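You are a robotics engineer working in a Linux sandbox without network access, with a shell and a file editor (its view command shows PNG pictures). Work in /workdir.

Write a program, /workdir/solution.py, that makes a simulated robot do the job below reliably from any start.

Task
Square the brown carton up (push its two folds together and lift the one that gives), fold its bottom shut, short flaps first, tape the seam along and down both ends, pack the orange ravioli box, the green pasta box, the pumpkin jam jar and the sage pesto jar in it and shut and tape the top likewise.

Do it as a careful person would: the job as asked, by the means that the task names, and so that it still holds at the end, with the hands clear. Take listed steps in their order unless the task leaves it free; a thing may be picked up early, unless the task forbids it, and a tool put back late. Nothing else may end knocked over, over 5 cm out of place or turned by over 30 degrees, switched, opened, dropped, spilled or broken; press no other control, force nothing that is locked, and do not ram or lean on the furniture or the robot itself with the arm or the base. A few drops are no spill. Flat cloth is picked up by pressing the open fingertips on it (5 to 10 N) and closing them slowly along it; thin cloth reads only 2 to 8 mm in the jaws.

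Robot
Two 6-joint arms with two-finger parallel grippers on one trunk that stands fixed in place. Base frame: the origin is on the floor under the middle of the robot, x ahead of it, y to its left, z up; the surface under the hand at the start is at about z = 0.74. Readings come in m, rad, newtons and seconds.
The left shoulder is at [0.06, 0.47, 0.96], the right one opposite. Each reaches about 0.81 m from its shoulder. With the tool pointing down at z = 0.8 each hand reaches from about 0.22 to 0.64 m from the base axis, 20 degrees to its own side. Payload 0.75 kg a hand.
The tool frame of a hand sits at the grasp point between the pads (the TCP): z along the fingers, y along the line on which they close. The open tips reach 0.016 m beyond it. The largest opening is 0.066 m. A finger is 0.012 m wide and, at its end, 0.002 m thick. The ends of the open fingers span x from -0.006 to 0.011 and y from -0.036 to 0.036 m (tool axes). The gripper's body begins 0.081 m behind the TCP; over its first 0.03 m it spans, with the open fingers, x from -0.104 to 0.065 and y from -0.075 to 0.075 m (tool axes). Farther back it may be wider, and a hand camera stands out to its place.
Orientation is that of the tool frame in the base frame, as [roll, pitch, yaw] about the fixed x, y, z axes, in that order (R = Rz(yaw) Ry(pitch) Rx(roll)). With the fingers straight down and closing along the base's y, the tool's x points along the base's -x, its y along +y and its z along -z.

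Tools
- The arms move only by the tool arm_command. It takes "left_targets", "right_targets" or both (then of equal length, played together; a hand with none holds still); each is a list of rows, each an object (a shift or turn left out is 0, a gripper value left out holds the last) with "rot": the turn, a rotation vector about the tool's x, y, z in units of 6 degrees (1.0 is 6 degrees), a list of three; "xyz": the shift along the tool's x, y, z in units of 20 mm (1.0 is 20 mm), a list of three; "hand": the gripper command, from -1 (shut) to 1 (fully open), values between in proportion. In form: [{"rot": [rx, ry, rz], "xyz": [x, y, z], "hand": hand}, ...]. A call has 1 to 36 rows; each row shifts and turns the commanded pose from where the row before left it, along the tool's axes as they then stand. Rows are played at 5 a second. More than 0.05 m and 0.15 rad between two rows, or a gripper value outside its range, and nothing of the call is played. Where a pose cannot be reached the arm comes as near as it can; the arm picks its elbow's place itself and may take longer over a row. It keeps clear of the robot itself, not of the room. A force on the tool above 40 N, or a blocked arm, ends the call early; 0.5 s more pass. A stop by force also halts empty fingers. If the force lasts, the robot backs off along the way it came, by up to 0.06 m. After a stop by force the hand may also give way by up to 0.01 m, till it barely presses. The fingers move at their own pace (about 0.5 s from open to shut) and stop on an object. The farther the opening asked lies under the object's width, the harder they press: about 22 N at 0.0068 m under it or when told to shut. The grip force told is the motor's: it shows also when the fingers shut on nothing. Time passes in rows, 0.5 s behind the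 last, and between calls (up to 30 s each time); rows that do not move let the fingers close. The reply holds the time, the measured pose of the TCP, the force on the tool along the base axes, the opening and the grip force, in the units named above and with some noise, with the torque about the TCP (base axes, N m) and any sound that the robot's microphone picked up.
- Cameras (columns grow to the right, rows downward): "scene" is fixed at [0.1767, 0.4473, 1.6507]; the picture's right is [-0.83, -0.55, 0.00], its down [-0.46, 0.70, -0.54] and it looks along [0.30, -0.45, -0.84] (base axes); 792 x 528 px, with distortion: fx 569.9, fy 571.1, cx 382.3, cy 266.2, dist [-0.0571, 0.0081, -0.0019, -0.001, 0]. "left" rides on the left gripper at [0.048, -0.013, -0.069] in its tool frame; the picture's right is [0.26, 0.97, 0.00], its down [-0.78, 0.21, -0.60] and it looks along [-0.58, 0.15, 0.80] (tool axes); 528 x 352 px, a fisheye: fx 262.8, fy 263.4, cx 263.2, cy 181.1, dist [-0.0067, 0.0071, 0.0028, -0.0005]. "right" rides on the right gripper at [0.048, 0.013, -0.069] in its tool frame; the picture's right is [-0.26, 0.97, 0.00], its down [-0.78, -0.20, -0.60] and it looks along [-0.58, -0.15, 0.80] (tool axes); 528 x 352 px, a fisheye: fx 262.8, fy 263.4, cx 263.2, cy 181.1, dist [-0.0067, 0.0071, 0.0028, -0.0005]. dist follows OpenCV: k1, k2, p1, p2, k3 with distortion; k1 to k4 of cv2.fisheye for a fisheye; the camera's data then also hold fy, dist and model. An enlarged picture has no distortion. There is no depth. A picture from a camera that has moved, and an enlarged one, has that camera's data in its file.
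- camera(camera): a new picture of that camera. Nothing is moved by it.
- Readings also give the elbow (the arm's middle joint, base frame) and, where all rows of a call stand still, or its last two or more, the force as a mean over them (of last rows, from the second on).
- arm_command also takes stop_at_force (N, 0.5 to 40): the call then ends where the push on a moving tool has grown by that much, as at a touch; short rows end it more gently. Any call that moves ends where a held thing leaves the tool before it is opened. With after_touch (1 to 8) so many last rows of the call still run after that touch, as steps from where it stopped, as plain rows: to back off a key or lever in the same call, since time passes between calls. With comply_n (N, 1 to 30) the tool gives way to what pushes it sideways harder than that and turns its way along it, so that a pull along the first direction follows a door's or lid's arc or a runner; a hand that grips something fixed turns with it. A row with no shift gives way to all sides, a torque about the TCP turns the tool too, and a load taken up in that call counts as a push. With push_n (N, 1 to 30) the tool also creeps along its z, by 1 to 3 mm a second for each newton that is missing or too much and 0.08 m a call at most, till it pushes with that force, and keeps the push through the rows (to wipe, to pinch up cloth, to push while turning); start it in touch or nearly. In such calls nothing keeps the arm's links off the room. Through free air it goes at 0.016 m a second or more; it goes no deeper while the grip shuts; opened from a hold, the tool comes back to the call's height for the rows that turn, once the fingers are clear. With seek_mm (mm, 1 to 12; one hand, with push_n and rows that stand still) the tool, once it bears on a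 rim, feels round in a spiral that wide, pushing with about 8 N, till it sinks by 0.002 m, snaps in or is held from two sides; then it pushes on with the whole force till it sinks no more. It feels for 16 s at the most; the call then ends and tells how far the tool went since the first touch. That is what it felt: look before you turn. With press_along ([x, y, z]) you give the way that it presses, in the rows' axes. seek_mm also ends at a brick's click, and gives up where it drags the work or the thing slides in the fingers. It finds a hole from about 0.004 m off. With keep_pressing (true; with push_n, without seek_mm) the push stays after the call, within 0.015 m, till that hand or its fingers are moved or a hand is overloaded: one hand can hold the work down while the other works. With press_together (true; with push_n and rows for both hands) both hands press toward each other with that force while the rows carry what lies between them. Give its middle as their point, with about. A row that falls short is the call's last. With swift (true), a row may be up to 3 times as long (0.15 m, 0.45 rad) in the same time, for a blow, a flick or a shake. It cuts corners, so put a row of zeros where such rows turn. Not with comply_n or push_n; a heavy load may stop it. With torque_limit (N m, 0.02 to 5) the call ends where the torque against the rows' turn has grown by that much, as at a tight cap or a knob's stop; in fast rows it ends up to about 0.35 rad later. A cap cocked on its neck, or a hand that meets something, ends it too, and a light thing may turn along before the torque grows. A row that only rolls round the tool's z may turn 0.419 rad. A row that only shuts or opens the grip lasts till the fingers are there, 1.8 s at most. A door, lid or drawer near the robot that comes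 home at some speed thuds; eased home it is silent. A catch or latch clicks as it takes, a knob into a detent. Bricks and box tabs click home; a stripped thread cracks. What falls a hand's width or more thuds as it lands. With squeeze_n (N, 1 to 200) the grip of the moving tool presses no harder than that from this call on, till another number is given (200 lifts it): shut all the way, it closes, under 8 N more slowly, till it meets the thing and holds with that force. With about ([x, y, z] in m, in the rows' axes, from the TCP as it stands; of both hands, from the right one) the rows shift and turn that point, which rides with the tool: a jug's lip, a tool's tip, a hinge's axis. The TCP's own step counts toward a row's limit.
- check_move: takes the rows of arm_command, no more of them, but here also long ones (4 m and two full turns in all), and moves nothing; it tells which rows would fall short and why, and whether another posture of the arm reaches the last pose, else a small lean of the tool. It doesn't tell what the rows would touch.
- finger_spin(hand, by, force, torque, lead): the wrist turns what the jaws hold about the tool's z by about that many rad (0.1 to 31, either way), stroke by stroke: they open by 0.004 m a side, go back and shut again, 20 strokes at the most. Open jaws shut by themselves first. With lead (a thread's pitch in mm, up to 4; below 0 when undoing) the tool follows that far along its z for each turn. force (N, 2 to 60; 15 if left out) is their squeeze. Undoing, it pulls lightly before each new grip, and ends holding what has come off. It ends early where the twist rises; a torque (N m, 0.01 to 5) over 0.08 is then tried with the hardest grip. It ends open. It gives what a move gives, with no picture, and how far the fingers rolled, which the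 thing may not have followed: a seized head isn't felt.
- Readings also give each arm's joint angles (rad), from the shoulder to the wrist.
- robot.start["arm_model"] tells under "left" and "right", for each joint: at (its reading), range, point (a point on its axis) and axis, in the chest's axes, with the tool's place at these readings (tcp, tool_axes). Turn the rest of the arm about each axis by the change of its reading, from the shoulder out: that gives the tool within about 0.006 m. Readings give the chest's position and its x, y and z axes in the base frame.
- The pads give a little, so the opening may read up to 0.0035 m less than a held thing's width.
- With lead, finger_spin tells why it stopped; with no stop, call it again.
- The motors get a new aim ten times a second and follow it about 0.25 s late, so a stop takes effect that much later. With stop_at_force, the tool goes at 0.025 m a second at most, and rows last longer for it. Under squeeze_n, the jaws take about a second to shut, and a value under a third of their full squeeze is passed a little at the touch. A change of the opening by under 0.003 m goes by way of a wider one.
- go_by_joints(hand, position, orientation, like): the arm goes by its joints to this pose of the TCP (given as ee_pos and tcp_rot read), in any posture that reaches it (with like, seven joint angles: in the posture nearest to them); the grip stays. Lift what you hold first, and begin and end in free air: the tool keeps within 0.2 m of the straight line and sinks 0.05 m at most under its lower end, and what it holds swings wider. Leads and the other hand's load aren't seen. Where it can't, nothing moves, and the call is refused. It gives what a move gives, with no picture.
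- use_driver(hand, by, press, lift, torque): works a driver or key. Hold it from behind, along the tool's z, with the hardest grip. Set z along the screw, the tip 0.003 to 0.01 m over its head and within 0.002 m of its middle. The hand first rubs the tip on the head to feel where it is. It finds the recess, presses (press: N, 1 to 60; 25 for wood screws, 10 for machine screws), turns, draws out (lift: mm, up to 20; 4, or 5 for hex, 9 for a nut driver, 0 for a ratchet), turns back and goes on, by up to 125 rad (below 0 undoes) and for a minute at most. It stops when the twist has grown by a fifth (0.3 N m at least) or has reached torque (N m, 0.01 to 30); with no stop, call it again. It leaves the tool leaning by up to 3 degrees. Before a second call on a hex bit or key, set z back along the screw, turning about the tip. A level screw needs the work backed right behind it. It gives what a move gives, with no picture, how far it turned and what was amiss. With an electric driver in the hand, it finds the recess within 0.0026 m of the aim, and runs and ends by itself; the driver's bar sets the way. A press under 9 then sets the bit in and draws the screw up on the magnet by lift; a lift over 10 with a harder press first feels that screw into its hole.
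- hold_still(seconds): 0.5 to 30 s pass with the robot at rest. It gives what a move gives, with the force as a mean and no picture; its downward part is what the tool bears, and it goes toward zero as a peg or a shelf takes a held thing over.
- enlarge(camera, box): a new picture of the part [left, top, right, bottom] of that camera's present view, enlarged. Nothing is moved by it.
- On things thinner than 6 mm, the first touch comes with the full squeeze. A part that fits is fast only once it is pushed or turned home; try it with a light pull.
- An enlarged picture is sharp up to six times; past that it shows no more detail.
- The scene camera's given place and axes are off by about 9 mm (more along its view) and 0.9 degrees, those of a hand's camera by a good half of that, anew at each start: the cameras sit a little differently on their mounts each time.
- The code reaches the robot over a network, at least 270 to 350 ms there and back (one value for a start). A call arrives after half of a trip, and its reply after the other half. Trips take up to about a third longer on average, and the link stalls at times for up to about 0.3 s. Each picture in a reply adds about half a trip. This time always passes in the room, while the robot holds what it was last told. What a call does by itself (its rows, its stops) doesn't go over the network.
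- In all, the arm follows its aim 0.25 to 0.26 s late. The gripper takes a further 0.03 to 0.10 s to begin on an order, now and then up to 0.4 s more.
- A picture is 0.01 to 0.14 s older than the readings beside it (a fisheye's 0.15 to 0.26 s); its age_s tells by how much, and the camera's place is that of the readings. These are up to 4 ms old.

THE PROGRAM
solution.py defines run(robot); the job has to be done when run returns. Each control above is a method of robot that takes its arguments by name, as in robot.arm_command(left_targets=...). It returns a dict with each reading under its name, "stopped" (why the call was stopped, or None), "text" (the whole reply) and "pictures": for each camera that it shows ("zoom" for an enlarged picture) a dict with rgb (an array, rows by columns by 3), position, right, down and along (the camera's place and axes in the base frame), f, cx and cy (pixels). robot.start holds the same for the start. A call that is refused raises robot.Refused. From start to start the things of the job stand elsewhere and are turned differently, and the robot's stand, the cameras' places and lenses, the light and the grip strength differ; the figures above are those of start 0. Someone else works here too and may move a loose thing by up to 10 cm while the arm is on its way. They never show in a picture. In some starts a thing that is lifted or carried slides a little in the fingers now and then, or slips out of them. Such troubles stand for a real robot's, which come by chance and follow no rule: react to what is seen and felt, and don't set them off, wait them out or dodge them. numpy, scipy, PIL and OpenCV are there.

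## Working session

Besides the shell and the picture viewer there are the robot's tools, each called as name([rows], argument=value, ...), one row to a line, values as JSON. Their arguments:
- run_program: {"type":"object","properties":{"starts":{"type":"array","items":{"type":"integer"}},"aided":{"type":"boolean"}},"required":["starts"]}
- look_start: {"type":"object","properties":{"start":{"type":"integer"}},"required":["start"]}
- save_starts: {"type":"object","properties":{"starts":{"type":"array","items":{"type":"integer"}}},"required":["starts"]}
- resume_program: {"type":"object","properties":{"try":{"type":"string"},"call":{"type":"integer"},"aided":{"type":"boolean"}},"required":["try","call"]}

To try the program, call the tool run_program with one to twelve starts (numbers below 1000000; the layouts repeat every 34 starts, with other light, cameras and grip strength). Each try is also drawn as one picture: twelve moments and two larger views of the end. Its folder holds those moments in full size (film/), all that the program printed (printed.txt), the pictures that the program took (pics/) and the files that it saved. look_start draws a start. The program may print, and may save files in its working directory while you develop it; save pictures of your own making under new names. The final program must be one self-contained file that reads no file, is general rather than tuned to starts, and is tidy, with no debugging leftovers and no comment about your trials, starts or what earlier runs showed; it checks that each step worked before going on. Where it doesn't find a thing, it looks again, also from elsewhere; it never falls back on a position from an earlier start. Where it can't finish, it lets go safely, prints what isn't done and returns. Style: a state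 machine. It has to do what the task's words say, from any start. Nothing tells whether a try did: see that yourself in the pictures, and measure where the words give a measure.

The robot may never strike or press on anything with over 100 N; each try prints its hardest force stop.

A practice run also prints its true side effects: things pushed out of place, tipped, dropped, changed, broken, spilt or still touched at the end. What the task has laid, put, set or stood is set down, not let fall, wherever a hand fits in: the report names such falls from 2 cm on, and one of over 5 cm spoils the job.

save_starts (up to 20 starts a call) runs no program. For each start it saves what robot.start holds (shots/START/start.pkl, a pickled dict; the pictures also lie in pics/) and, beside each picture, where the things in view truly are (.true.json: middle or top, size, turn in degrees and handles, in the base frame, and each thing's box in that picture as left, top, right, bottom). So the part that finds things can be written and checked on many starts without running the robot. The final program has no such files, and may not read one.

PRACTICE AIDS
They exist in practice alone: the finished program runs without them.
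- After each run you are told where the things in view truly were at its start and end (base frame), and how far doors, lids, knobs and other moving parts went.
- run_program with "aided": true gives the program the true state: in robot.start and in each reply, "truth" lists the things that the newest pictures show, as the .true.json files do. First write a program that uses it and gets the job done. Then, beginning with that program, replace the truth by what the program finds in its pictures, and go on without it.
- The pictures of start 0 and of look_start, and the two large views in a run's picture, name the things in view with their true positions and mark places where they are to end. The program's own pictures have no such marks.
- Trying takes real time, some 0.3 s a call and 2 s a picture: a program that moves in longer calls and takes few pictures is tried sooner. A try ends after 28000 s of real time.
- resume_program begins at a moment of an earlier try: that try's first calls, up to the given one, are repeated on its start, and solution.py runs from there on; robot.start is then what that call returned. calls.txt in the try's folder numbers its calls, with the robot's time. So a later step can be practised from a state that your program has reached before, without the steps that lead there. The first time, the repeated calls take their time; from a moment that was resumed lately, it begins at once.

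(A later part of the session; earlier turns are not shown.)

```bash
cd /workdir; cat mk; cat dev/aid.py dev/truth_eyes.py dev/fake.py dev/ed.py o; cat dev/lib.py
```

```text
#!/usr/bin/env python3
# mk [-r RUN STATE[:k]] [-s STOP] [-j JUMP] [-w watch,states] [-t] extra files...
import sys,glob,pickle,py_compile,os,base64
os.chdir('/workdir'); a=sys.argv[1:]; head=''; eyes='src/b_eyes.py'
while a and a[0].startswith('-'):
    o=a.pop(0)
    if o=='-r':
        run=sorted(glob.glob(f'runs/{a.pop(0)}*'))[-1]; name,_,k=a.pop(0).partition(':')
        n,st,m=[s for s in pickle.load(open(run+'/log.pkl','rb'))['snap'] if s[1]==name][int(k or 0)]
        head+=f'RESUME={base64.b64encode(m)!r}\n'; print('resume',run,'call',n); open('tmp/resume','w').write(f'{run} {n}')
    if o=='-s': head+=f'STOP={a.pop(0)!r}\n'
    if o=='-j': head+=f'JUMP={a.pop(0)!r}\n'
    if o=='-w': head+=f'WATCH={a.pop(0).split(",")!r}\n'
    if o=='-t': eyes='dev/truth_eyes.py'
open('solution.py','w').write(''.join(open(f).read() for f in['src/a_base.py','src/b_look.py',eyes,'src/c_moves.py','src/d_job.py','dev/aid.py']+a)+head)
py_compile.compile('solution.py',doraise=True)


# ---- development only
import pickle, base64
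np.set_printoptions(precision=3, suppress=True, linewidth=200)
import builtins
def print(*a):
    with open('out.txt','a') as f: builtins.print(*a,file=f)
SHOWGOODS=[0]; LOG=[]; SNAP=[]; TRUTH={}; SEEN={}; COUNT=[0]
def mm(p): return (np.array(p)*1000).round().astype(int)
def pack(o):
    if isinstance(o,(Place,Aim)) or type(o).__name__ in globals().get('PLAIN',()): return {'__c':type(o).__name__,**{k:pack(v) for k,v in vars(o).items()}}
    if isinstance(o,dict): return {k:pack(v) for k,v in o.items()}
    if isinstance(o,(list,tuple)): return type(o)(pack(v) for v in o)
    return o
def unpack(o):
    if isinstance(o,dict) and '__c' in o:
        x=object.__new__(globals()[o['__c']]); vars(x).update({k:unpack(v) for k,v in o.items() if k!='__c'}); return x
    if isinstance(o,dict): return {k:unpack(v) for k,v in o.items()}
    if isinstance(o,(list,tuple)): return type(o)(unpack(v) for v in o)
    return o
def memory(job):
    own=lambda o:pack({k:v for k,v in vars(o).items() if not isinstance(v,(Rig,Arm,Eyes)) and k!='robot'})
    return pickle.dumps({'job':own(job),'eyes':own(job.eyes),'left':own(job.left),'right':own(job.right),'n':COUNT[0],'seen':SEEN})
_call=Rig.call
def call(self,control,**k):
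    r=_call(self,control,**k); COUNT[0]+=1
    if 'truth' in r and r.get('pictures'): TRUTH.clear(); TRUTH.update({t['name']:t for t in r['truth']}); SEEN.update(TRUTH)
    LOG.append((COUNT[0],control,{a:b for a,b in k.items() if not a.endswith('targets')},{a:b for a,b in r.items() if a!='pictures'},{a.name:(a.aim.point,a.point,a.sag) for a in self.arms}))
    odd=[l[:140] for l in r['text'].split('\n') if l and not l.startswith(('left_','right_','chest','clock','stopped: None','stopped: no','stops so far','pic','left joints','right joints'))]
    if control in('arm_command','go_by_joints') and (odd or r['stopped']): print('  !',COUNT[0],[o for o in odd if not o.startswith('stopped')],(r['stopped'] or '')[:90])
    if 'clock' in r: self.clock=r['clock']
    return r
Rig.call=call
def true_box():
    T=TRUTH; g=lambda k:T.get('brown carton'+k); W=[np.array(g(k)['centre']) if g(k) else None for k in('',' back wall',' left wall',' right wall')]
    if all(w is None for w in W): return None
    if g('') and g('')['tilt']<30 or g('') and g('')['tilt']>150: v=turn(Z,g('')['yaw'])@-X
    elif W[2] is not None and W[3] is not None: v=unit(level(W[2]-W[3]))
    elif g(''): v=turn(Z,g('')['yaw'])@-X
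    else:
        k=[k for k in(' back wall',' left wall',' right wall') if g(k)][0]; v=unit(level(np.array(g(k)['centre'])-g(k)['pivot'])+1e-9)
        if k!=' back wall': v=np.cross(Z,v)
    if v@[-0.4,0.9,0]<0: v=-v
    if W[2] is not None and W[3] is not None: c=(W[2]+W[3])/2
    elif W[0] is not None and W[1] is not None: c=(W[0]+W[1])/2
    elif W[0] is not None and g('')['tilt']<10:
        a=corner(); c=W[0]-v*0.075*cos(a)+Z*(0.075*sin(a)+0.0018)
    elif W[1] is not None and corner()<10: c=W[1]+v*0.075-Z*0.005
    elif W[2] is not None and corner()<10: c=W[2]-v*0.11-Z*0.002
    else: return None
    return Place(c,heading(v)-90)
def status():
    s=''.join(f" {''.join(w[0] for w in n.split()[2:])}={x['now']:.0f}" for n,x in sorted(TRUTH.items()) if 'now' in x and (abs(x['now'])>1.5) and not ('bottom' in n and abs(x['now']-90)<1.5 or 'wall' in n and abs(x['now']-89.5)<1) and 'back wall' not in n and 'right wall' not in n)
    b=true_box()
    if b: s+=''.join(f" {n[:2]}{mm(b.local(x['centre']))}t{x.get('tilt',0):.0f}" for n,x in TRUTH.items() if n in BERTHS and SHOWGOODS[0] and norm(b.local(x['centre'])[:2])<0.13)
    k=TRUTH.get('brown carton',{})
    return s+(f" | {mm(b.middle)} {b.yaw:.0f}" if b else ' | ?')+f" t{k.get('tilt')}"
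def note(self,tag,*v):
    SHOWGOODS[0]=tag=='out'
    if tag not in globals().get('QUIET',()) and self.state in globals().get('WATCH',(self.state,)):
        self.rig.call('camera',camera='scene')
        print(f"[{COUNT[0]}] {tag}",*[mm(x) if np.abs(x).max()<2 else np.round(x) for x in v],*([gunline(self),status().split('|')[1]] if gunline(self) else [status(),'e',*[mm(a.point-a.aim.point) for a in self.rig.arms]]))
def gunline(self):
    if self.right.work is TIP or np.allclose(self.right.work,TIP) or 'red tape gun' not in TRUTH: return ''
    h=true_hold(self.right); b=true_box() or self.box; r=self.right.tcp+self.right.axes@h.roller
    g=TRUTH['red tape gun']; d=unit(np.array(g['centre'])-g['handles'][0]); rake=np.degrees(np.arctan2(-d@b.v,-d[2]))-10.6
    return f"roller {mm(b.local(r)-Z*0.054)} rake {rake:.0f} tw {wrap(heading(d)-heading(-b.v)):.0f},{g['tilt']} slip {mm(h.roller-self.right.work)} F{np.round(self.right.force@b.axes).astype(int)}"
class Hold:
    def __init__(s,axes,roller): s.axes,s.roller=axes,np.array(roller)
GUN_ROLLER=np.array([0.1415,-0.0505,0])
def true_hold(arm):
    g=TRUTH['red tape gun']; p,R=arm.tcp,arm.axes; c=R.T@(np.array(g['centre'])-p); hd=R.T@(np.array(g['handles'][0])-p); d=unit(c-hd)
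    G=turn(Z,180)@rotation(Y*np.arctan2(d[2],d[0]))@np.diag([-1.,1,-1]); G=G@rotation(Z*(np.arcsin(d@G[:,1])-np.arctan2(0.0167,0.0893)))
    return Hold(G,(c+hd)/2+G@(GUN_ROLLER-[-0.0446,-0.0083,0]))
Job.note=note
def run(robot):
    job=Job(robot); SEEN.update({t['name']:t for t in robot.start.get('truth',[])}); job.rig.clock=robot.start['clock']
    if 'RESUME' in globals():
        m=pickle.loads(base64.b64decode(RESUME)); COUNT[0]=m['n']; SEEN.update(m['seen'])
        for k,o in(('job',job),('eyes',job.eyes),('left',job.left),('right',job.right)): vars(o).update(unpack(m[k]))
    if 'JUMP' in globals(): job.state=JUMP
    try:
        while job.state and not (job.state==globals().get('STOP') and SNAP):
            SNAP.append((COUNT[0],job.state,memory(job))); was=job.state; job.step(); SHOWGOODS[0]=0
            print(f'== {was} done [{COUNT[0]}] {job.rig.clock:.0f}s',status())
        SNAP.append((COUNT[0],job.state,memory(job)))
    except Trouble as t: print('TROUBLE',t)
    finally: pickle.dump({'log':LOG,'snap':SNAP},open('log.pkl','wb'))


class Eyes:
    def __init__(self, rig): self.rig=rig
    def snap(self,c='scene'): self.rig.call('camera',camera=c)
    def look(self,*targets,distance=0.42,scene=True):
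        rig=self.rig; rig.rise(CLEAR,[a for a,t in zip(rig.arms,targets) if t is not None])
        rig.enter([None if t is None else viewing(a,np.array(t),distance) for a,t in zip(rig.arms,targets)])
        T={}
        for c in [a.name for a,t in zip(rig.arms,targets) if t is not None]+['scene']*scene: self.snap(c); T.update(TRUTH)
        TRUTH.update(T)
    def glance(self):
        self.snap('left'); self.snap('right')
    def board_and_gun(self):
        self.look([0.43,0.2,0.76],[0.42,-0.52,0.77],distance=0.45,scene=False)
        t=SEEN['gift board']; g=SEEN['red tape gun']; return Place(at_height(t['centre'],TABLE),t['yaw']),Place(g['centre'],g['yaw'])
    def table_edge(self,flat): return min(0.31,flat.middle[0]-0.15)
    def carton(self,guess,arms=None):
        flat=guess.corner<40; t=at_height(guess.middle,TABLE) if flat else guess.middle+0.02*Z
        self.look(*[t if a in (arms or self.rig.arms) else None for a in self.rig.arms],distance=0.52 if flat else 0.42); b=true_box()
        if b is None: raise Trouble('carton unseen')
        if abs(b.middle[2]-(guess.stance if guess.stance!=LYING else TABLE+0.004+0.075*sin(corner())))>0.015: raise Trouble('carton height')
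        c=Carton(b,guess.stance,corner(),guess.flaps)
        for n,x in TRUTH.items():
            if 'flap' in n and guess.stance!=LYING and x['pivot'][2]>guess.stance:
                l=c.local(np.array(x['pivot'])); c.flaps[(0 if l[0]<0 else 1) if 'front' in n or 'back' in n else (2 if l[1]>0 else 3)]=x['now']
        print('   carton',mm(b.middle),round(b.yaw),'off',mm(c.middle-guess.middle)[:2],round(b.yaw-guess.yaw),round(c.corner),c.flaps.round().astype(int))
        return c
    def goods(self,names,board):
        self.look(board.point(0,-0.04,0.03),None,distance=0.42,scene=False); self.rig.enter((resting(self.rig.left),None))
        return {n:Good(n,SEEN[n]['centre'],SEEN[n]['yaw']) for n in names}
    def good(self,g,arm):
        self.snap(arm.name); n=Good(g.name,SEEN[g.name]['centre'],SEEN[g.name]['yaw'])
        if norm(n.middle-g.middle)>0.005: print('MOVED',mm(n.middle-g.middle))
        return n
    def gun(self,guess):
        self.look(None,guess.middle,distance=0.36,scene=False); t=SEEN['red tape gun']; print('   gun',mm(t['centre']-guess.middle),round(t['yaw']-guess.yaw),t['tilt']); return Place(t['centre'],t['yaw'])
    def roller(self,box,expected):
        self.snap('left'); self.snap('scene'); a=self.rig.right
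        if 'red tape gun' not in TRUTH: print('gun unseen'); return expected
        b=true_box() or box
        return box.point(*b.local(a.tcp+a.axes@true_hold(a).roller))


def corner():
    for T in(TRUTH,SEEN):
        for k in('left','right'):
            if f'brown carton {k} wall' in T: return T[f'brown carton {k} wall']['now']
    return 85
# dry run of solution.py against a kinematic stand-in: fake.py START... | fake.py -r
import sys,glob,pickle,runpy,os,json,io,contextlib,numpy as np
sys.path.insert(0,'/workdir/dev'); import lib0 as L
from scipy.spatial.transform import Rotation as Rot
class Fake:
    class Refused(Exception): pass
    def __init__(s,a):
        log=[]
        if a=='-r':
            run,n=open('/workdir/tmp/resume').read().split(); log=[e for e in pickle.load(open(f"/workdir/{run}/log.pkl","rb"))["log"] if e[0]<=int(n)]; a=run.split('start')[-1]
        s.st=st=int(a); s.start=pickle.load(open(f'/workdir/shots/{st%34}/start.pkl','rb')); s.pics=dict(s.start['pictures']); s.T={}
        for f in glob.glob(f'/workdir/shots/{st%34}/pics/*.true.json'): s.T.update({t['name']:t for t in json.load(open(f))['things']})
        for e in log: s.start.update(e[3]); s.T.update({t['name']:t for t in e[3].get('truth',[])})
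        s.start['truth']=list(s.T.values()); s.r=dict(s.start); s.clock=0; s.n=0; s.said=set()
        s.P={h:(np.array(s.r[h+'_ee_pos']),Rot.from_euler('xyz',s.r[h+'_tcp_rot']).as_matrix()) for h in L.SIDES}
        s.q={h:np.array(s.r[h+'_joint angles'])[[0,1,3,4,5,6]] for h in L.SIDES}
    def reply(s,dt=0.4,**k):
        s.clock+=dt; r=dict(s.r,text='',stopped=None,clock=s.clock,pictures={}); r.update(k)
        for h in L.SIDES:
            r[h+'_ee_pos']=s.P[h][0].tolist(); r[h+'_tcp_rot']=Rot.from_matrix(s.P[h][1]).as_euler('xyz').tolist(); q=s.q[h].tolist(); r[h+'_joint angles']=q[:2]+[0]+q[2:]
        return r
    def say(s,key,*t):
        if key not in s.said: s.said.add(key); print('FAKE',s.st,*key,*t,file=sys.__stdout__)
    def arm_command(s,**k):
        s.n+=1; st=sys._getframe(1)
        while st and st.f_code.co_name!='step': st=st.f_back
        st=st.f_locals['self'].state if st else ''
        for i in range(36):
          for h in L.SIDES:
            rows=k.get(h+'_targets',[])
            if i<len(rows):
                row=rows[i]; d=np.array(row['xyz'])*0.02; w=np.radians(6)*np.array(row['rot']); p,R=s.P[h]
                if 'hand' in row: s.r[h+'_grip_width']=max(0.051,(row['hand']+1)*0.033)
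                if np.linalg.norm(d)>0.05 or np.linalg.norm(w)>0.15: s.say((st,h,'step'),d,w)
                s.P[h]=(p+R@d,R@L.rmat(w)); q=L.ik(h,*s.P[h],near=s.q[h])
                if L.reach(h,*s.P[h])>0.592: s.say((st,h,'reach'),round(L.reach(h,*s.P[h]),3),(s.P[h][0]*1000).round())
                if q is not None:
                    if L.margin(q)<0.03: s.say((st,h,'limit'),q.round(2))
                    if np.abs(q-s.q[h]).max()>0.6: s.say((st,h,'jump'),s.q[h].round(2),q.round(2))
                    s.q[h]=q
        return s.reply(0.85+0.2*max(len(k.get(h+'_targets',[])) for h in L.SIDES))
    def go_by_joints(s,hand,position,orientation,like):
        s.P[hand]=(np.array(position),Rot.from_euler('xyz',orientation).as_matrix()); s.q[hand]=np.delete(like,2); s.say((hand,'flip',s.n),s.q[hand].round(2)); return s.reply(4)
    def camera(s,camera): return s.reply(pictures={camera:s.pics[camera]})
    def enlarge(s,camera,box): return s.reply(pictures={'zoom':s.pics[camera]})
    def hold_still(s,seconds): return s.reply(seconds)
os.chdir("/workdir/tmp"); import signal; signal.alarm(100)
for a in sys.argv[1:]:
    F=Fake(a); G=runpy.run_path('/workdir/solution.py')['run'].__globals__ if 0 else {}
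    exec(compile(open('/workdir/solution.py').read().replace('raise Trouble(f"no succ','raise  Trouble(f"no succ').replace('raise Trouble(','str(').replace('if given > ','if 1 or given > '),'solution.py','exec'),G); exec(open('/workdir/dev/fake_eyes.py').read(),G); G['FAKE']=F
    with contextlib.redirect_stdout(io.StringIO()) as o: G['run'](F)
    print('FAKE',a,'done',round(F.clock),'s',F.n,'calls',open('out.txt').read().strip().split('\n')[-1][:60])
def sub(f,a,b,n=1):
    s=open(f).read(); assert s.count(a)>=1,(f,a); open(f,'w').write(s.replace(a,b,n))
def between(f,a,b,new):
    s=open(f).read(); i=s.index(a); j=s.index(b,i) if b else len(s); open(f,'w').write(s[:i]+new+s[j:])
A,B,C,D='src/a_base.py','src/b_eyes.py','src/c_moves.py','src/d_job.py'
#!/bin/bash
# o RUN [from-pattern] [lines] [width]
for d in runs/$1*; do echo "--- $d"; tr -s ' ' < $d/out.txt | sed 's/\[ /[/g; s/\. / /g; s/\.\]/]/g; s/ e \[.*//; s/the force on the tool passed its limit at//; s/(the readings.*//; s/stopped in //' | awk -v p="${2:-.}" '$0~p{f=1} f' | grep -v "survey done\|draw_near done\|goal .0 0 0\|^ ! [0-9]* ..heard: rip.. $" | cut -c1-${4:-130} | head -${3:-30}; done
# the program's own definitions, for offline studies
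import numpy as np,sys,glob,pickle,json,os
np.set_printoptions(precision=3,suppress=True,linewidth=200)
for _f in ['a_base','b_look','b_eyes','c_moves','d_job']:
    if os.path.exists(f'/workdir/src/{_f}.py'): exec(compile(open(f'/workdir/src/{_f}.py').read(),f'/workdir/src/{_f}.py','exec'))
def mm(p): return (np.array(p)*1000).round().astype(int)
```

```bash
cd /workdir; grep -l -i "left the\|slip" runs/*/out.txt | head; grep -h -i "left the\|leaves\|no longer" runs/*/out.txt | cut -c1-200 | sort | uniq -c | sort -rn | head
```

```text
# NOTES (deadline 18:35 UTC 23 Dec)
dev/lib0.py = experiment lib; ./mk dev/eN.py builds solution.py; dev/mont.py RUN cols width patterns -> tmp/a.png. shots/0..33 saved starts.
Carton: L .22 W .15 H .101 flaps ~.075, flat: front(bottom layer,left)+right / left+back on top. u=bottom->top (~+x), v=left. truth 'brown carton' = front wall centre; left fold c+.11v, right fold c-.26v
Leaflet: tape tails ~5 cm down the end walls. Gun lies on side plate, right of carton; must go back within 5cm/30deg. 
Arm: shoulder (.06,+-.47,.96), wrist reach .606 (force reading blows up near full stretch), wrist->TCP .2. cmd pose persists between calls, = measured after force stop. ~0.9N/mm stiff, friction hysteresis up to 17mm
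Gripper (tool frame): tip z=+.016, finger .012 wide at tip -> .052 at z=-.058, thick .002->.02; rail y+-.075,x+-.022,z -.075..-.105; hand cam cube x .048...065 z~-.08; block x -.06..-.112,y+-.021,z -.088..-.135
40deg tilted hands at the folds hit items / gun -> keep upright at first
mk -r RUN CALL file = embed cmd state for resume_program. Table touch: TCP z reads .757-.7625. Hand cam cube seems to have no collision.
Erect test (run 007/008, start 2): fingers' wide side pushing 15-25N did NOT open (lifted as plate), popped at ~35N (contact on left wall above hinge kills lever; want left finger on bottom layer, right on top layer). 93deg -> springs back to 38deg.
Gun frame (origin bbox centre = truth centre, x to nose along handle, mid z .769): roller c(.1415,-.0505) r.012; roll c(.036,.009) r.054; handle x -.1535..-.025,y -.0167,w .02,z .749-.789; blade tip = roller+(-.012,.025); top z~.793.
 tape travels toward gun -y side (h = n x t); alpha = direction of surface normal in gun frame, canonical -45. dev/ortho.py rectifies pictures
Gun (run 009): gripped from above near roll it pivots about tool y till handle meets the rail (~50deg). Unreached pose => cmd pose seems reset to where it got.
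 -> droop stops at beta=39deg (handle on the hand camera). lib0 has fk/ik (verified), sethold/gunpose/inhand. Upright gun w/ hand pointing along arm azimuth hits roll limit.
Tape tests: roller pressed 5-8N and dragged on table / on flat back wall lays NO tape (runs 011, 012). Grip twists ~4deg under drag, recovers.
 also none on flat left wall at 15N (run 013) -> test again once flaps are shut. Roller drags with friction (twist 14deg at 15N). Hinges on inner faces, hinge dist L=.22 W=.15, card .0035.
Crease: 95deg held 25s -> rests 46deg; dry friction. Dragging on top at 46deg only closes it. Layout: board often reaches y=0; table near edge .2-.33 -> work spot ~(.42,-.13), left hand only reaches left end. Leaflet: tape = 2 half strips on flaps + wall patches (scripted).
Rail in lean plane (25deg) lands on jars 11cm away (46N spike). Near items: rail parallel to fold, lean<=25. Long thinking costs real time (check date).
runs/039_start14/out.txt
runs/039_start24/out.txt
runs/039_start30/out.txt
runs/040_start14/out.txt
runs/040_start30/out.txt
runs/042_start30/out.txt
runs/043_start30/out.txt
runs/044_start30/out.txt
runs/045_start30/out.txt
runs/049_start30/out.txt
      1   ! 411 ['heard: thud'] stopped in row 6 (right hand): the held thing left the tool; the commanded pose is now the
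      1   ! 296 ['heard: thud'] stopped in row 5 (right hand): the held thing left the tool; the commanded pose is now the
      1   ! 243 [] stopped in row 4 (left hand): the held thing left the tool; the commanded pose is now the 
      1   ! 210 [] stopped in row 1 (left hand): the held thing left the tool; the commanded pose is now the 
```

```bash
cd /workdir; ls runs | tail -30; cat tmp/v/common.py; cat dev/index.py; cat dev/pics.py
```

```text
056_start27
056_start3
056_start5
056_start9
057_start1
057_start14
058_start0
058_start1
058_start14
058_start23
058_start27
058_start3
058_start5
058_start9
059_start0
059_start1
059_start14
059_start23
059_start27
059_start3
059_start5
059_start9
060_start0
060_start1
060_start14
060_start23
060_start27
060_start3
060_start5
060_start9
import os; os.chdir('/workdir'); os.environ['OMP_NUM_THREADS']='1'; os.environ['OPENBLAS_NUM_THREADS']='1'
exec(open('dev/lib.py').read()); exec(open('dev/index.py').read())
import time; cv2.setNumThreads(1)
from multiprocessing import Pool
LOOKS=[o for o in pickle.load(open('tmp/v/looks.pkl','rb')) if not(o['call']==7 and o['state']=='survey')]
def draw(view,shape,col=(0,255,0),k=2,im=None):
    if im is None: im=cv2.resize(view.rgb,None,fx=k,fy=k,interpolation=cv2.INTER_CUBIC)
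    for p in view.trace(shape)[1]: cv2.circle(im,tuple(np.rint((p+0.5)*k-0.5).astype(int).tolist()),1,col,-1)
    return im
def crop(view,im,shape,size=230,k=2):
    c=view.project(shape.faces.mean((0,1))); x,y=(np.clip(c-size/2,0,np.array(view.light.shape[::-1])-size)*k).astype(int)
    return im[y:y+size*k,x:x+size*k]
def sheet(ims,cols,labels=None,f='tmp/a.png'):
    h,w=ims[0].shape[:2]; W=np.zeros((h*((len(ims)+cols-1)//cols),w*cols,3),np.uint8)
    for j,im in enumerate(ims):
        im=np.ascontiguousarray(im)
        if labels: cv2.putText(im,labels[j],(3,14),0,0.5,(0,255,255),1)
        W[j//cols*h:j//cols*h+im.shape[0],j%cols*w:j%cols*w+im.shape[1]]=im
    Image.fromarray(W).save(f)
_vi=View.__init__
def vi(s,arm,pic,*a): _vi(s,arm,pic,*a); s.rgb=pic['rgb']
View.__init__=vi
class Tape:
    """a rig that replays pictures"""
    def __init__(s): s.arms=s.left,s.right=Arm('left'),Arm('right')
    def load(s,files,reply): s.files=files; [a.read(reply) for a in s.arms]
    def call(s,c,camera): return {'pictures':{camera:picture(s.files[camera])}}
    def rise(s,*a): pass
    def enter(s,*a): pass
viewing=lambda *a:None
def ratios(sight,shape):
    out=[]
    for v in sight.views:
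        f,l=v.support(shape); t=v.tint[v.cover(shape)&v.free]; out.append((f/max(l,1),t.mean() if t.size else 0,l))
    return np.min(out,0)
P=pickle.load(open('tmp/v/pics.pkl','rb')) if os.path.exists('tmp/v/pics.pkl') else None
def eyes_for(run,call=None):
    """eyes with mounts from the run's first pictures, and the calibration as it stood at a call"""
    rig=Tape(); E=Eyes(rig)
    for a in rig.arms:
        vs=[]
        for p in [p for p in P[run] if p['cam']==a.name and p['reply'][a.name+'_grip_width']>0.064][:4]:
            a.read(p['reply']); vs.append(View(a,picture(p['file'])))
            if len(vs)==1: E.tables[a.name]=vs[0].table_warmth()
        E.mounts[a.name]=vs[-1].finger_shift(np.max([v.light for v in vs],0))
    if call is not None:
        H=pickle.load(open(f"tmp/v/eyes_{run}.pkl","rb")); h=(H[:1]+[h for h in H if h[0]<=call])[-1]; E.errors,E.doubt,E.tables=h[1],h[2],h[3]
    return rig,E
def start_truth(run):
    T={}
    for f in glob.glob(f'shots/{run.split("start")[1]}/**/*.true.json',recursive=True):
        j=json.load(open(f)); j=j if isinstance(j,list) else [x for v in j.values() if isinstance(v,list) for x in v]
        T.update({t['name']:t for t in j})
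    return T
# index of pictures with truth: pics(run) -> list of dict(call,cam,file,state,truth,reply)
import glob,pickle,json,numpy as np
from PIL import Image
def pics(run):
    L=pickle.load(open(run+'/log.pkl','rb')); log=L['log']; snap=L['snap']
    es=[e for e in log if e[1] in('camera','enlarge')]
    fs=sorted((f for f in glob.glob(run+'/pics/*.png') if not f.split('/')[-1].startswith('000')),key=lambda f:int(f.split('/')[-1].split('_')[0]))
    out=[]; byn={e[0]:e for e in log}
    for e,f in zip(es[::-1],fs[::-1]):
        st=[s for s in snap if s[0]<e[0]][-1]; n=e[0]
        while n in byn and 'left_ee_pos' not in byn[n][3]: n-=1
        out.append(dict(run=run,call=e[0],cam=e[2]['camera'],file=f,state=st[1],memory=st[2],truth={t['name']:t for t in e[3].get('truth',[])},reply=byn[n][3] if n in byn else None))
    return out[::-1]
def picture(f):
    d=json.load(open(f[:-4]+'.json')); d['rgb']=np.array(Image.open(f).convert('RGB')); return d
# pics.py RUN cols width crop(l,t,r,b or -) calls... : pictures of those calls -> tmp/a.png
import sys,glob,pickle
from PIL import Image,ImageDraw
run=sorted(glob.glob(f'/workdir/runs/{sys.argv[1]}*'))[-1]; cols=int(sys.argv[2]); w=int(sys.argv[3]); crop=None if sys.argv[4]=='-' else tuple(map(int,sys.argv[4].split(',')))
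calls=[e[0] for e in pickle.load(open(run+'/log.pkl','rb'))['log'] if e[1] in('camera','enlarge')]
fs=sorted(f for f in glob.glob(run+'/pics/*.png') if not f.split('/')[-1].startswith('000')); M=dict(zip(calls[::-1],fs[::-1]))
ims=[]
for a in sys.argv[5:]:
    for n in ([k for k in calls if int(a.split("-")[0])<=k<=int(a.split("-")[1])] if "-" in a else [min(calls,key=lambda k:abs(k-int(a)))]):
        im=Image.open(M[n]).convert('RGB')
        if crop and 'scene' in M[n]: im=im.crop(crop)
        im=im.resize((w,int(w*im.height/im.width)),Image.LANCZOS); ImageDraw.Draw(im).text((2,2),str(n),fill=(0,255,0),font_size=16); ims.append(im)
h=max(i.height for i in ims); W=Image.new('RGB',(cols*w,h*((len(ims)+cols-1)//cols)))
for j,im in enumerate(ims): W.paste(im,((j%cols)*w,(j//cols)*h))
W.save('/workdir/tmp/a.png')
```

```bash
cd /workdir; grep -B4 -A6 "held thing left" runs/*/out.txt | cut -c1-230 | tr -s ' ' | head -60; cat runs/060_start3/printed.txt | head -30; ls runs/060_start3; ./o 060_start3 . 200 150 | grep "==" | tr '\n' ';' | cut -c1-2500
```

```text
runs/053_start24/out.txt-== bring_near done [388] 726s btf=-36 ftf=-58 lw=90 | [ 385 -209 792] 9 t90
runs/053_start24/out.txt- carton [ 384 -209 793] 10 off [ 0 0 -1] 0 btf=-36 ftf=-58 lw=90 
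runs/053_start24/out.txt-== next_good done [396] 737s btf=-36 ftf=-58 lw=90 | [ 384 -209 793] 10 t90
runs/053_start24/out.txt-[409] gripped 51 btf=-36 ftf=-58 lw=90 | [ 384 -209 793] 10 t90 e [-6 1 1] [2 4 1]
runs/053_start24/out.txt: ! 411 ['heard: thud'] stopped in row 6 (right hand): the held thing left the tool; the commanded pose is now the
runs/053_start24/out.txt-[414] out btf=-36 ftf=-58 lw=90 | [ 386 -212 793] 9 t90 e [-7 1 0] [0 2 7]
runs/053_start24/out.txt-== pack done [414] 768s btf=-36 ftf=-58 lw=90 | [ 386 -212 793] 9 t90
runs/053_start24/out.txt- carton [ 386 -212 793] 9 off [ 1 -3 -1] -1 btf=-36 ftf=-58 lw=90 
runs/053_start24/out.txt-== next_good done [422] 780s btf=-36 ftf=-58 lw=90 | [ 386 -212 793] 9 t90
runs/053_start24/out.txt- ! 430 [] stopped in row 2 (left hand): the force on the tool passed its limit at 40 N (the readings
runs/053_start24/out.txt- ! 432 [] stopped in row 3 (left hand): the force on the tool passed its limit at 40 N (the readings
--
runs/053_start9/out.txt- hold [131 38 143]
runs/053_start9/out.txt-[175] [-126, -48, -20] False False 0 75.0 [-5 19 18] roller [ -28 -128 -46] rake -18 tw -171,89 slip [ 15 -13 0] F[ 4 -6 -6] [ 402 -116 866] 36 t90
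runs/053_start9/out.txt-[189] [-126, -22, -20] False False 0 75.0 [-10 19 -8] roller [ -34 -127 -46] rake -20 tw -161,87 slip [ 16 -12 2] F[ 7 -8 -2] [ 402 -115 866] 36 t90
runs/053_start9/out.txt-[208] [-94, 12, 18] False False 0 120.0 [-9 6 -2] roller [ -19 -102 8] rake 17 tw 9,93 slip [ 0 -2 3] F[11 1 8] [ 404 -118 866] 34 t90
runs/053_start9/out.txt: ! 210 [] stopped in row 1 (left hand): the held thing left the tool; the commanded pose is now the 
runs/053_start9/out.txt-[223] [-58, 12, 18] False False 0 120.0 [-10 5 -9] roller [-17 -62 0] rake 17 tw 13,91 slip [ 0 -1 3] F[ 0 0 -1] [ 408 -123 866] 27 t90
runs/053_start9/out.txt-[240] [-22, 12, 18] False False 0 120.0 [-12 -4 -14] roller [-19 -32 -5] rake 18 tw 16,91 slip [-1 1 2] F[1 1 5] [ 405 -128 868] 26 t89
runs/053_start9/out.txt-== tape_start done [242] 476s bbf=22 fbf=34 lbf=86 rbf=86 | [ 407 -128 867] 25 t89
runs/053_start9/out.txt: ! 243 [] stopped in row 4 (left hand): the held thing left the tool; the commanded pose is now the 
runs/053_start9/out.txt- ! 246 [] stopped in row 2 (left hand): the force on the tool passed its limit at 40 N (the readings
runs/053_start9/out.txt- ! 247 [] stopped in row 8 (left hand): the force on the tool passed its limit at 40 N (the readings
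runs/053_start9/out.txt-== hold_beside done [247] 487s bbf=22 fbf=34 lbf=86 rbf=86 | [ 407 -128 867] 25 t89
runs/053_start9/out.txt-[263] [18, 12, 28] False False 0 120.0 [ 3 -4 4] roller [-46 33 25] rake 24 tw 52,96 slip [ -5 -29 11] F[13 -6 5] [ 454 -179 867] -6 t90
runs/053_start9/out.txt- ! 265 [] stopped in row 3 (right hand): the force on the tool passed its limit at 40 N (the reading
runs/053_start9/out.txt- ! 266 [] stopped in row 7 (right hand): the arm was blocked; the commanded pose is now the measured
--
runs/053_start9/out.txt- ! 280 [] stopped in row 4 (right hand): the force on the tool passed its limit at 40 N (the reading
runs/053_start9/out.txt- ! 281 [] stopped in row 6 (right hand): the force on the tool passed its limit at 40 N (the reading
runs/053_start9/out.txt- ! 282 [] stopped in row 5 (right hand): the force on the tool passed its limit at 40 N (the reading
runs/053_start9/out.txt-[293] [96, 12, 48] False False 0 120.0 [-1 22 10] roller [-80 38 32] rake 47 tw 68,89 slip [ 8 -99 23] F[11 -5 7] [ 432 -181 907] -24 t66
runs/053_start9/out.txt: ! 296 ['heard: thud'] stopped in row 5 (right hand): the held thing left the tool; the commanded pose is now the
runs/053_start9/out.txt-[313] [126, -14, 70] False False 0 75.0 [ -8 -23 3] bbf=20 fbf=16 lbf=83 rbf=85 | [ 448 -156 892] -10 t74 e [-42 18 14] [ 9 -23 3]
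runs/053_start9/out.txt-[330] [126, -44, 70] False False 0 75.0 [ -6 -17 -1] bbf=20 fbf=16 lbf=83 rbf=85 | [ 448 -156 892] -10 t74 e [-42 18 14] [ 6 -17 -1]
runs/053_start9/out.txt-== tape_end done [331] 608s bbf=20 fbf=16 lbf=83 rbf=85 | [ 448 -156 892] -10 t74
runs/053_start9/out.txt-[333] cut bbf=20 fbf=16 lbf=83 rbf=85 | [ 448 -156 892] -10 t74 e [-42 18 14] [ 3 -1 -5]
runs/053_start9/out.txt-== cut done [333] 611s bbf=20 fbf=16 lbf=83 rbf=85 | [ 448 -156 892] -10 t74
runs/053_start9/out.txt-[338] over bbf=21 fbf=27 lbf=83 rbf=85 | [ 488 -180 866] 9 t90 e [86 31 34] [ 5 -5 -23]
calls.txt
film
film.png
log.pkl
out.txt
pics
printed.txt
solution.py
== square_up done [62] 186s lw=76 | [368 -38 816] -5 t0;== stand_up done [77] 214s bbf=5 btf=4 lw=74 | [369 -165 876] 15 t94;== line_up done [152] 332s lw=93 | [366 -154 866] 43 t90;== fold_short_flap done [170] 364s lw=91 rbf=79 | [375 -165 866] 44 t90;== fold_short_flap done [186] 398s lbf=81 rbf=79 | [368 -160 866] 44 t90;== fold_short_flap done [186] 398s lbf=81 rbf=79 | [368 -160 866] 44 t90;== fold_far_flap done [221] 436s ftf=2 lw=88 | [366 -165 866] 47 t90;== fold_near_flap done [238] 455s btf=-2 ftf=4 lw=88 | [364 -166 867] 47 t90;== hold_flaps done [252] 476s btf=-9 ftf=11 lw=88 | [356 -173 867] 47 t90;== fetch_gun done [264] 498s btf=-9 ftf=13 lw=88 | [354 -174 866] 47 t90;== tape_start done [349] 601s btf=-9 ftf=14 lw=88 | [351 -176 865] 46 t90;== hold_beside done [354] 612s btf=-9 ftf=14 lw=88 | [351 -176 865] 46 t90;== tape_end done [426] 700s lw=88 | [348 -172 866] 48 t90;== cut done [428] 704s lw=88 | [348 -172 866] 48 t90;== return_gun done [450] 746s lw=88 | [348 -172 866] 48 t90;== turn_over done [483] 815s lw=88 | [353 -196 793] 14 t90;== spread_flap done [502] 852s btf=-2 ftf=-109 lw=88 | [352 -194 793] 16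 t89;== spread_flap done [507] 856s ftf=-66 lw=88 | [344 -198 793] 15 t90;
```

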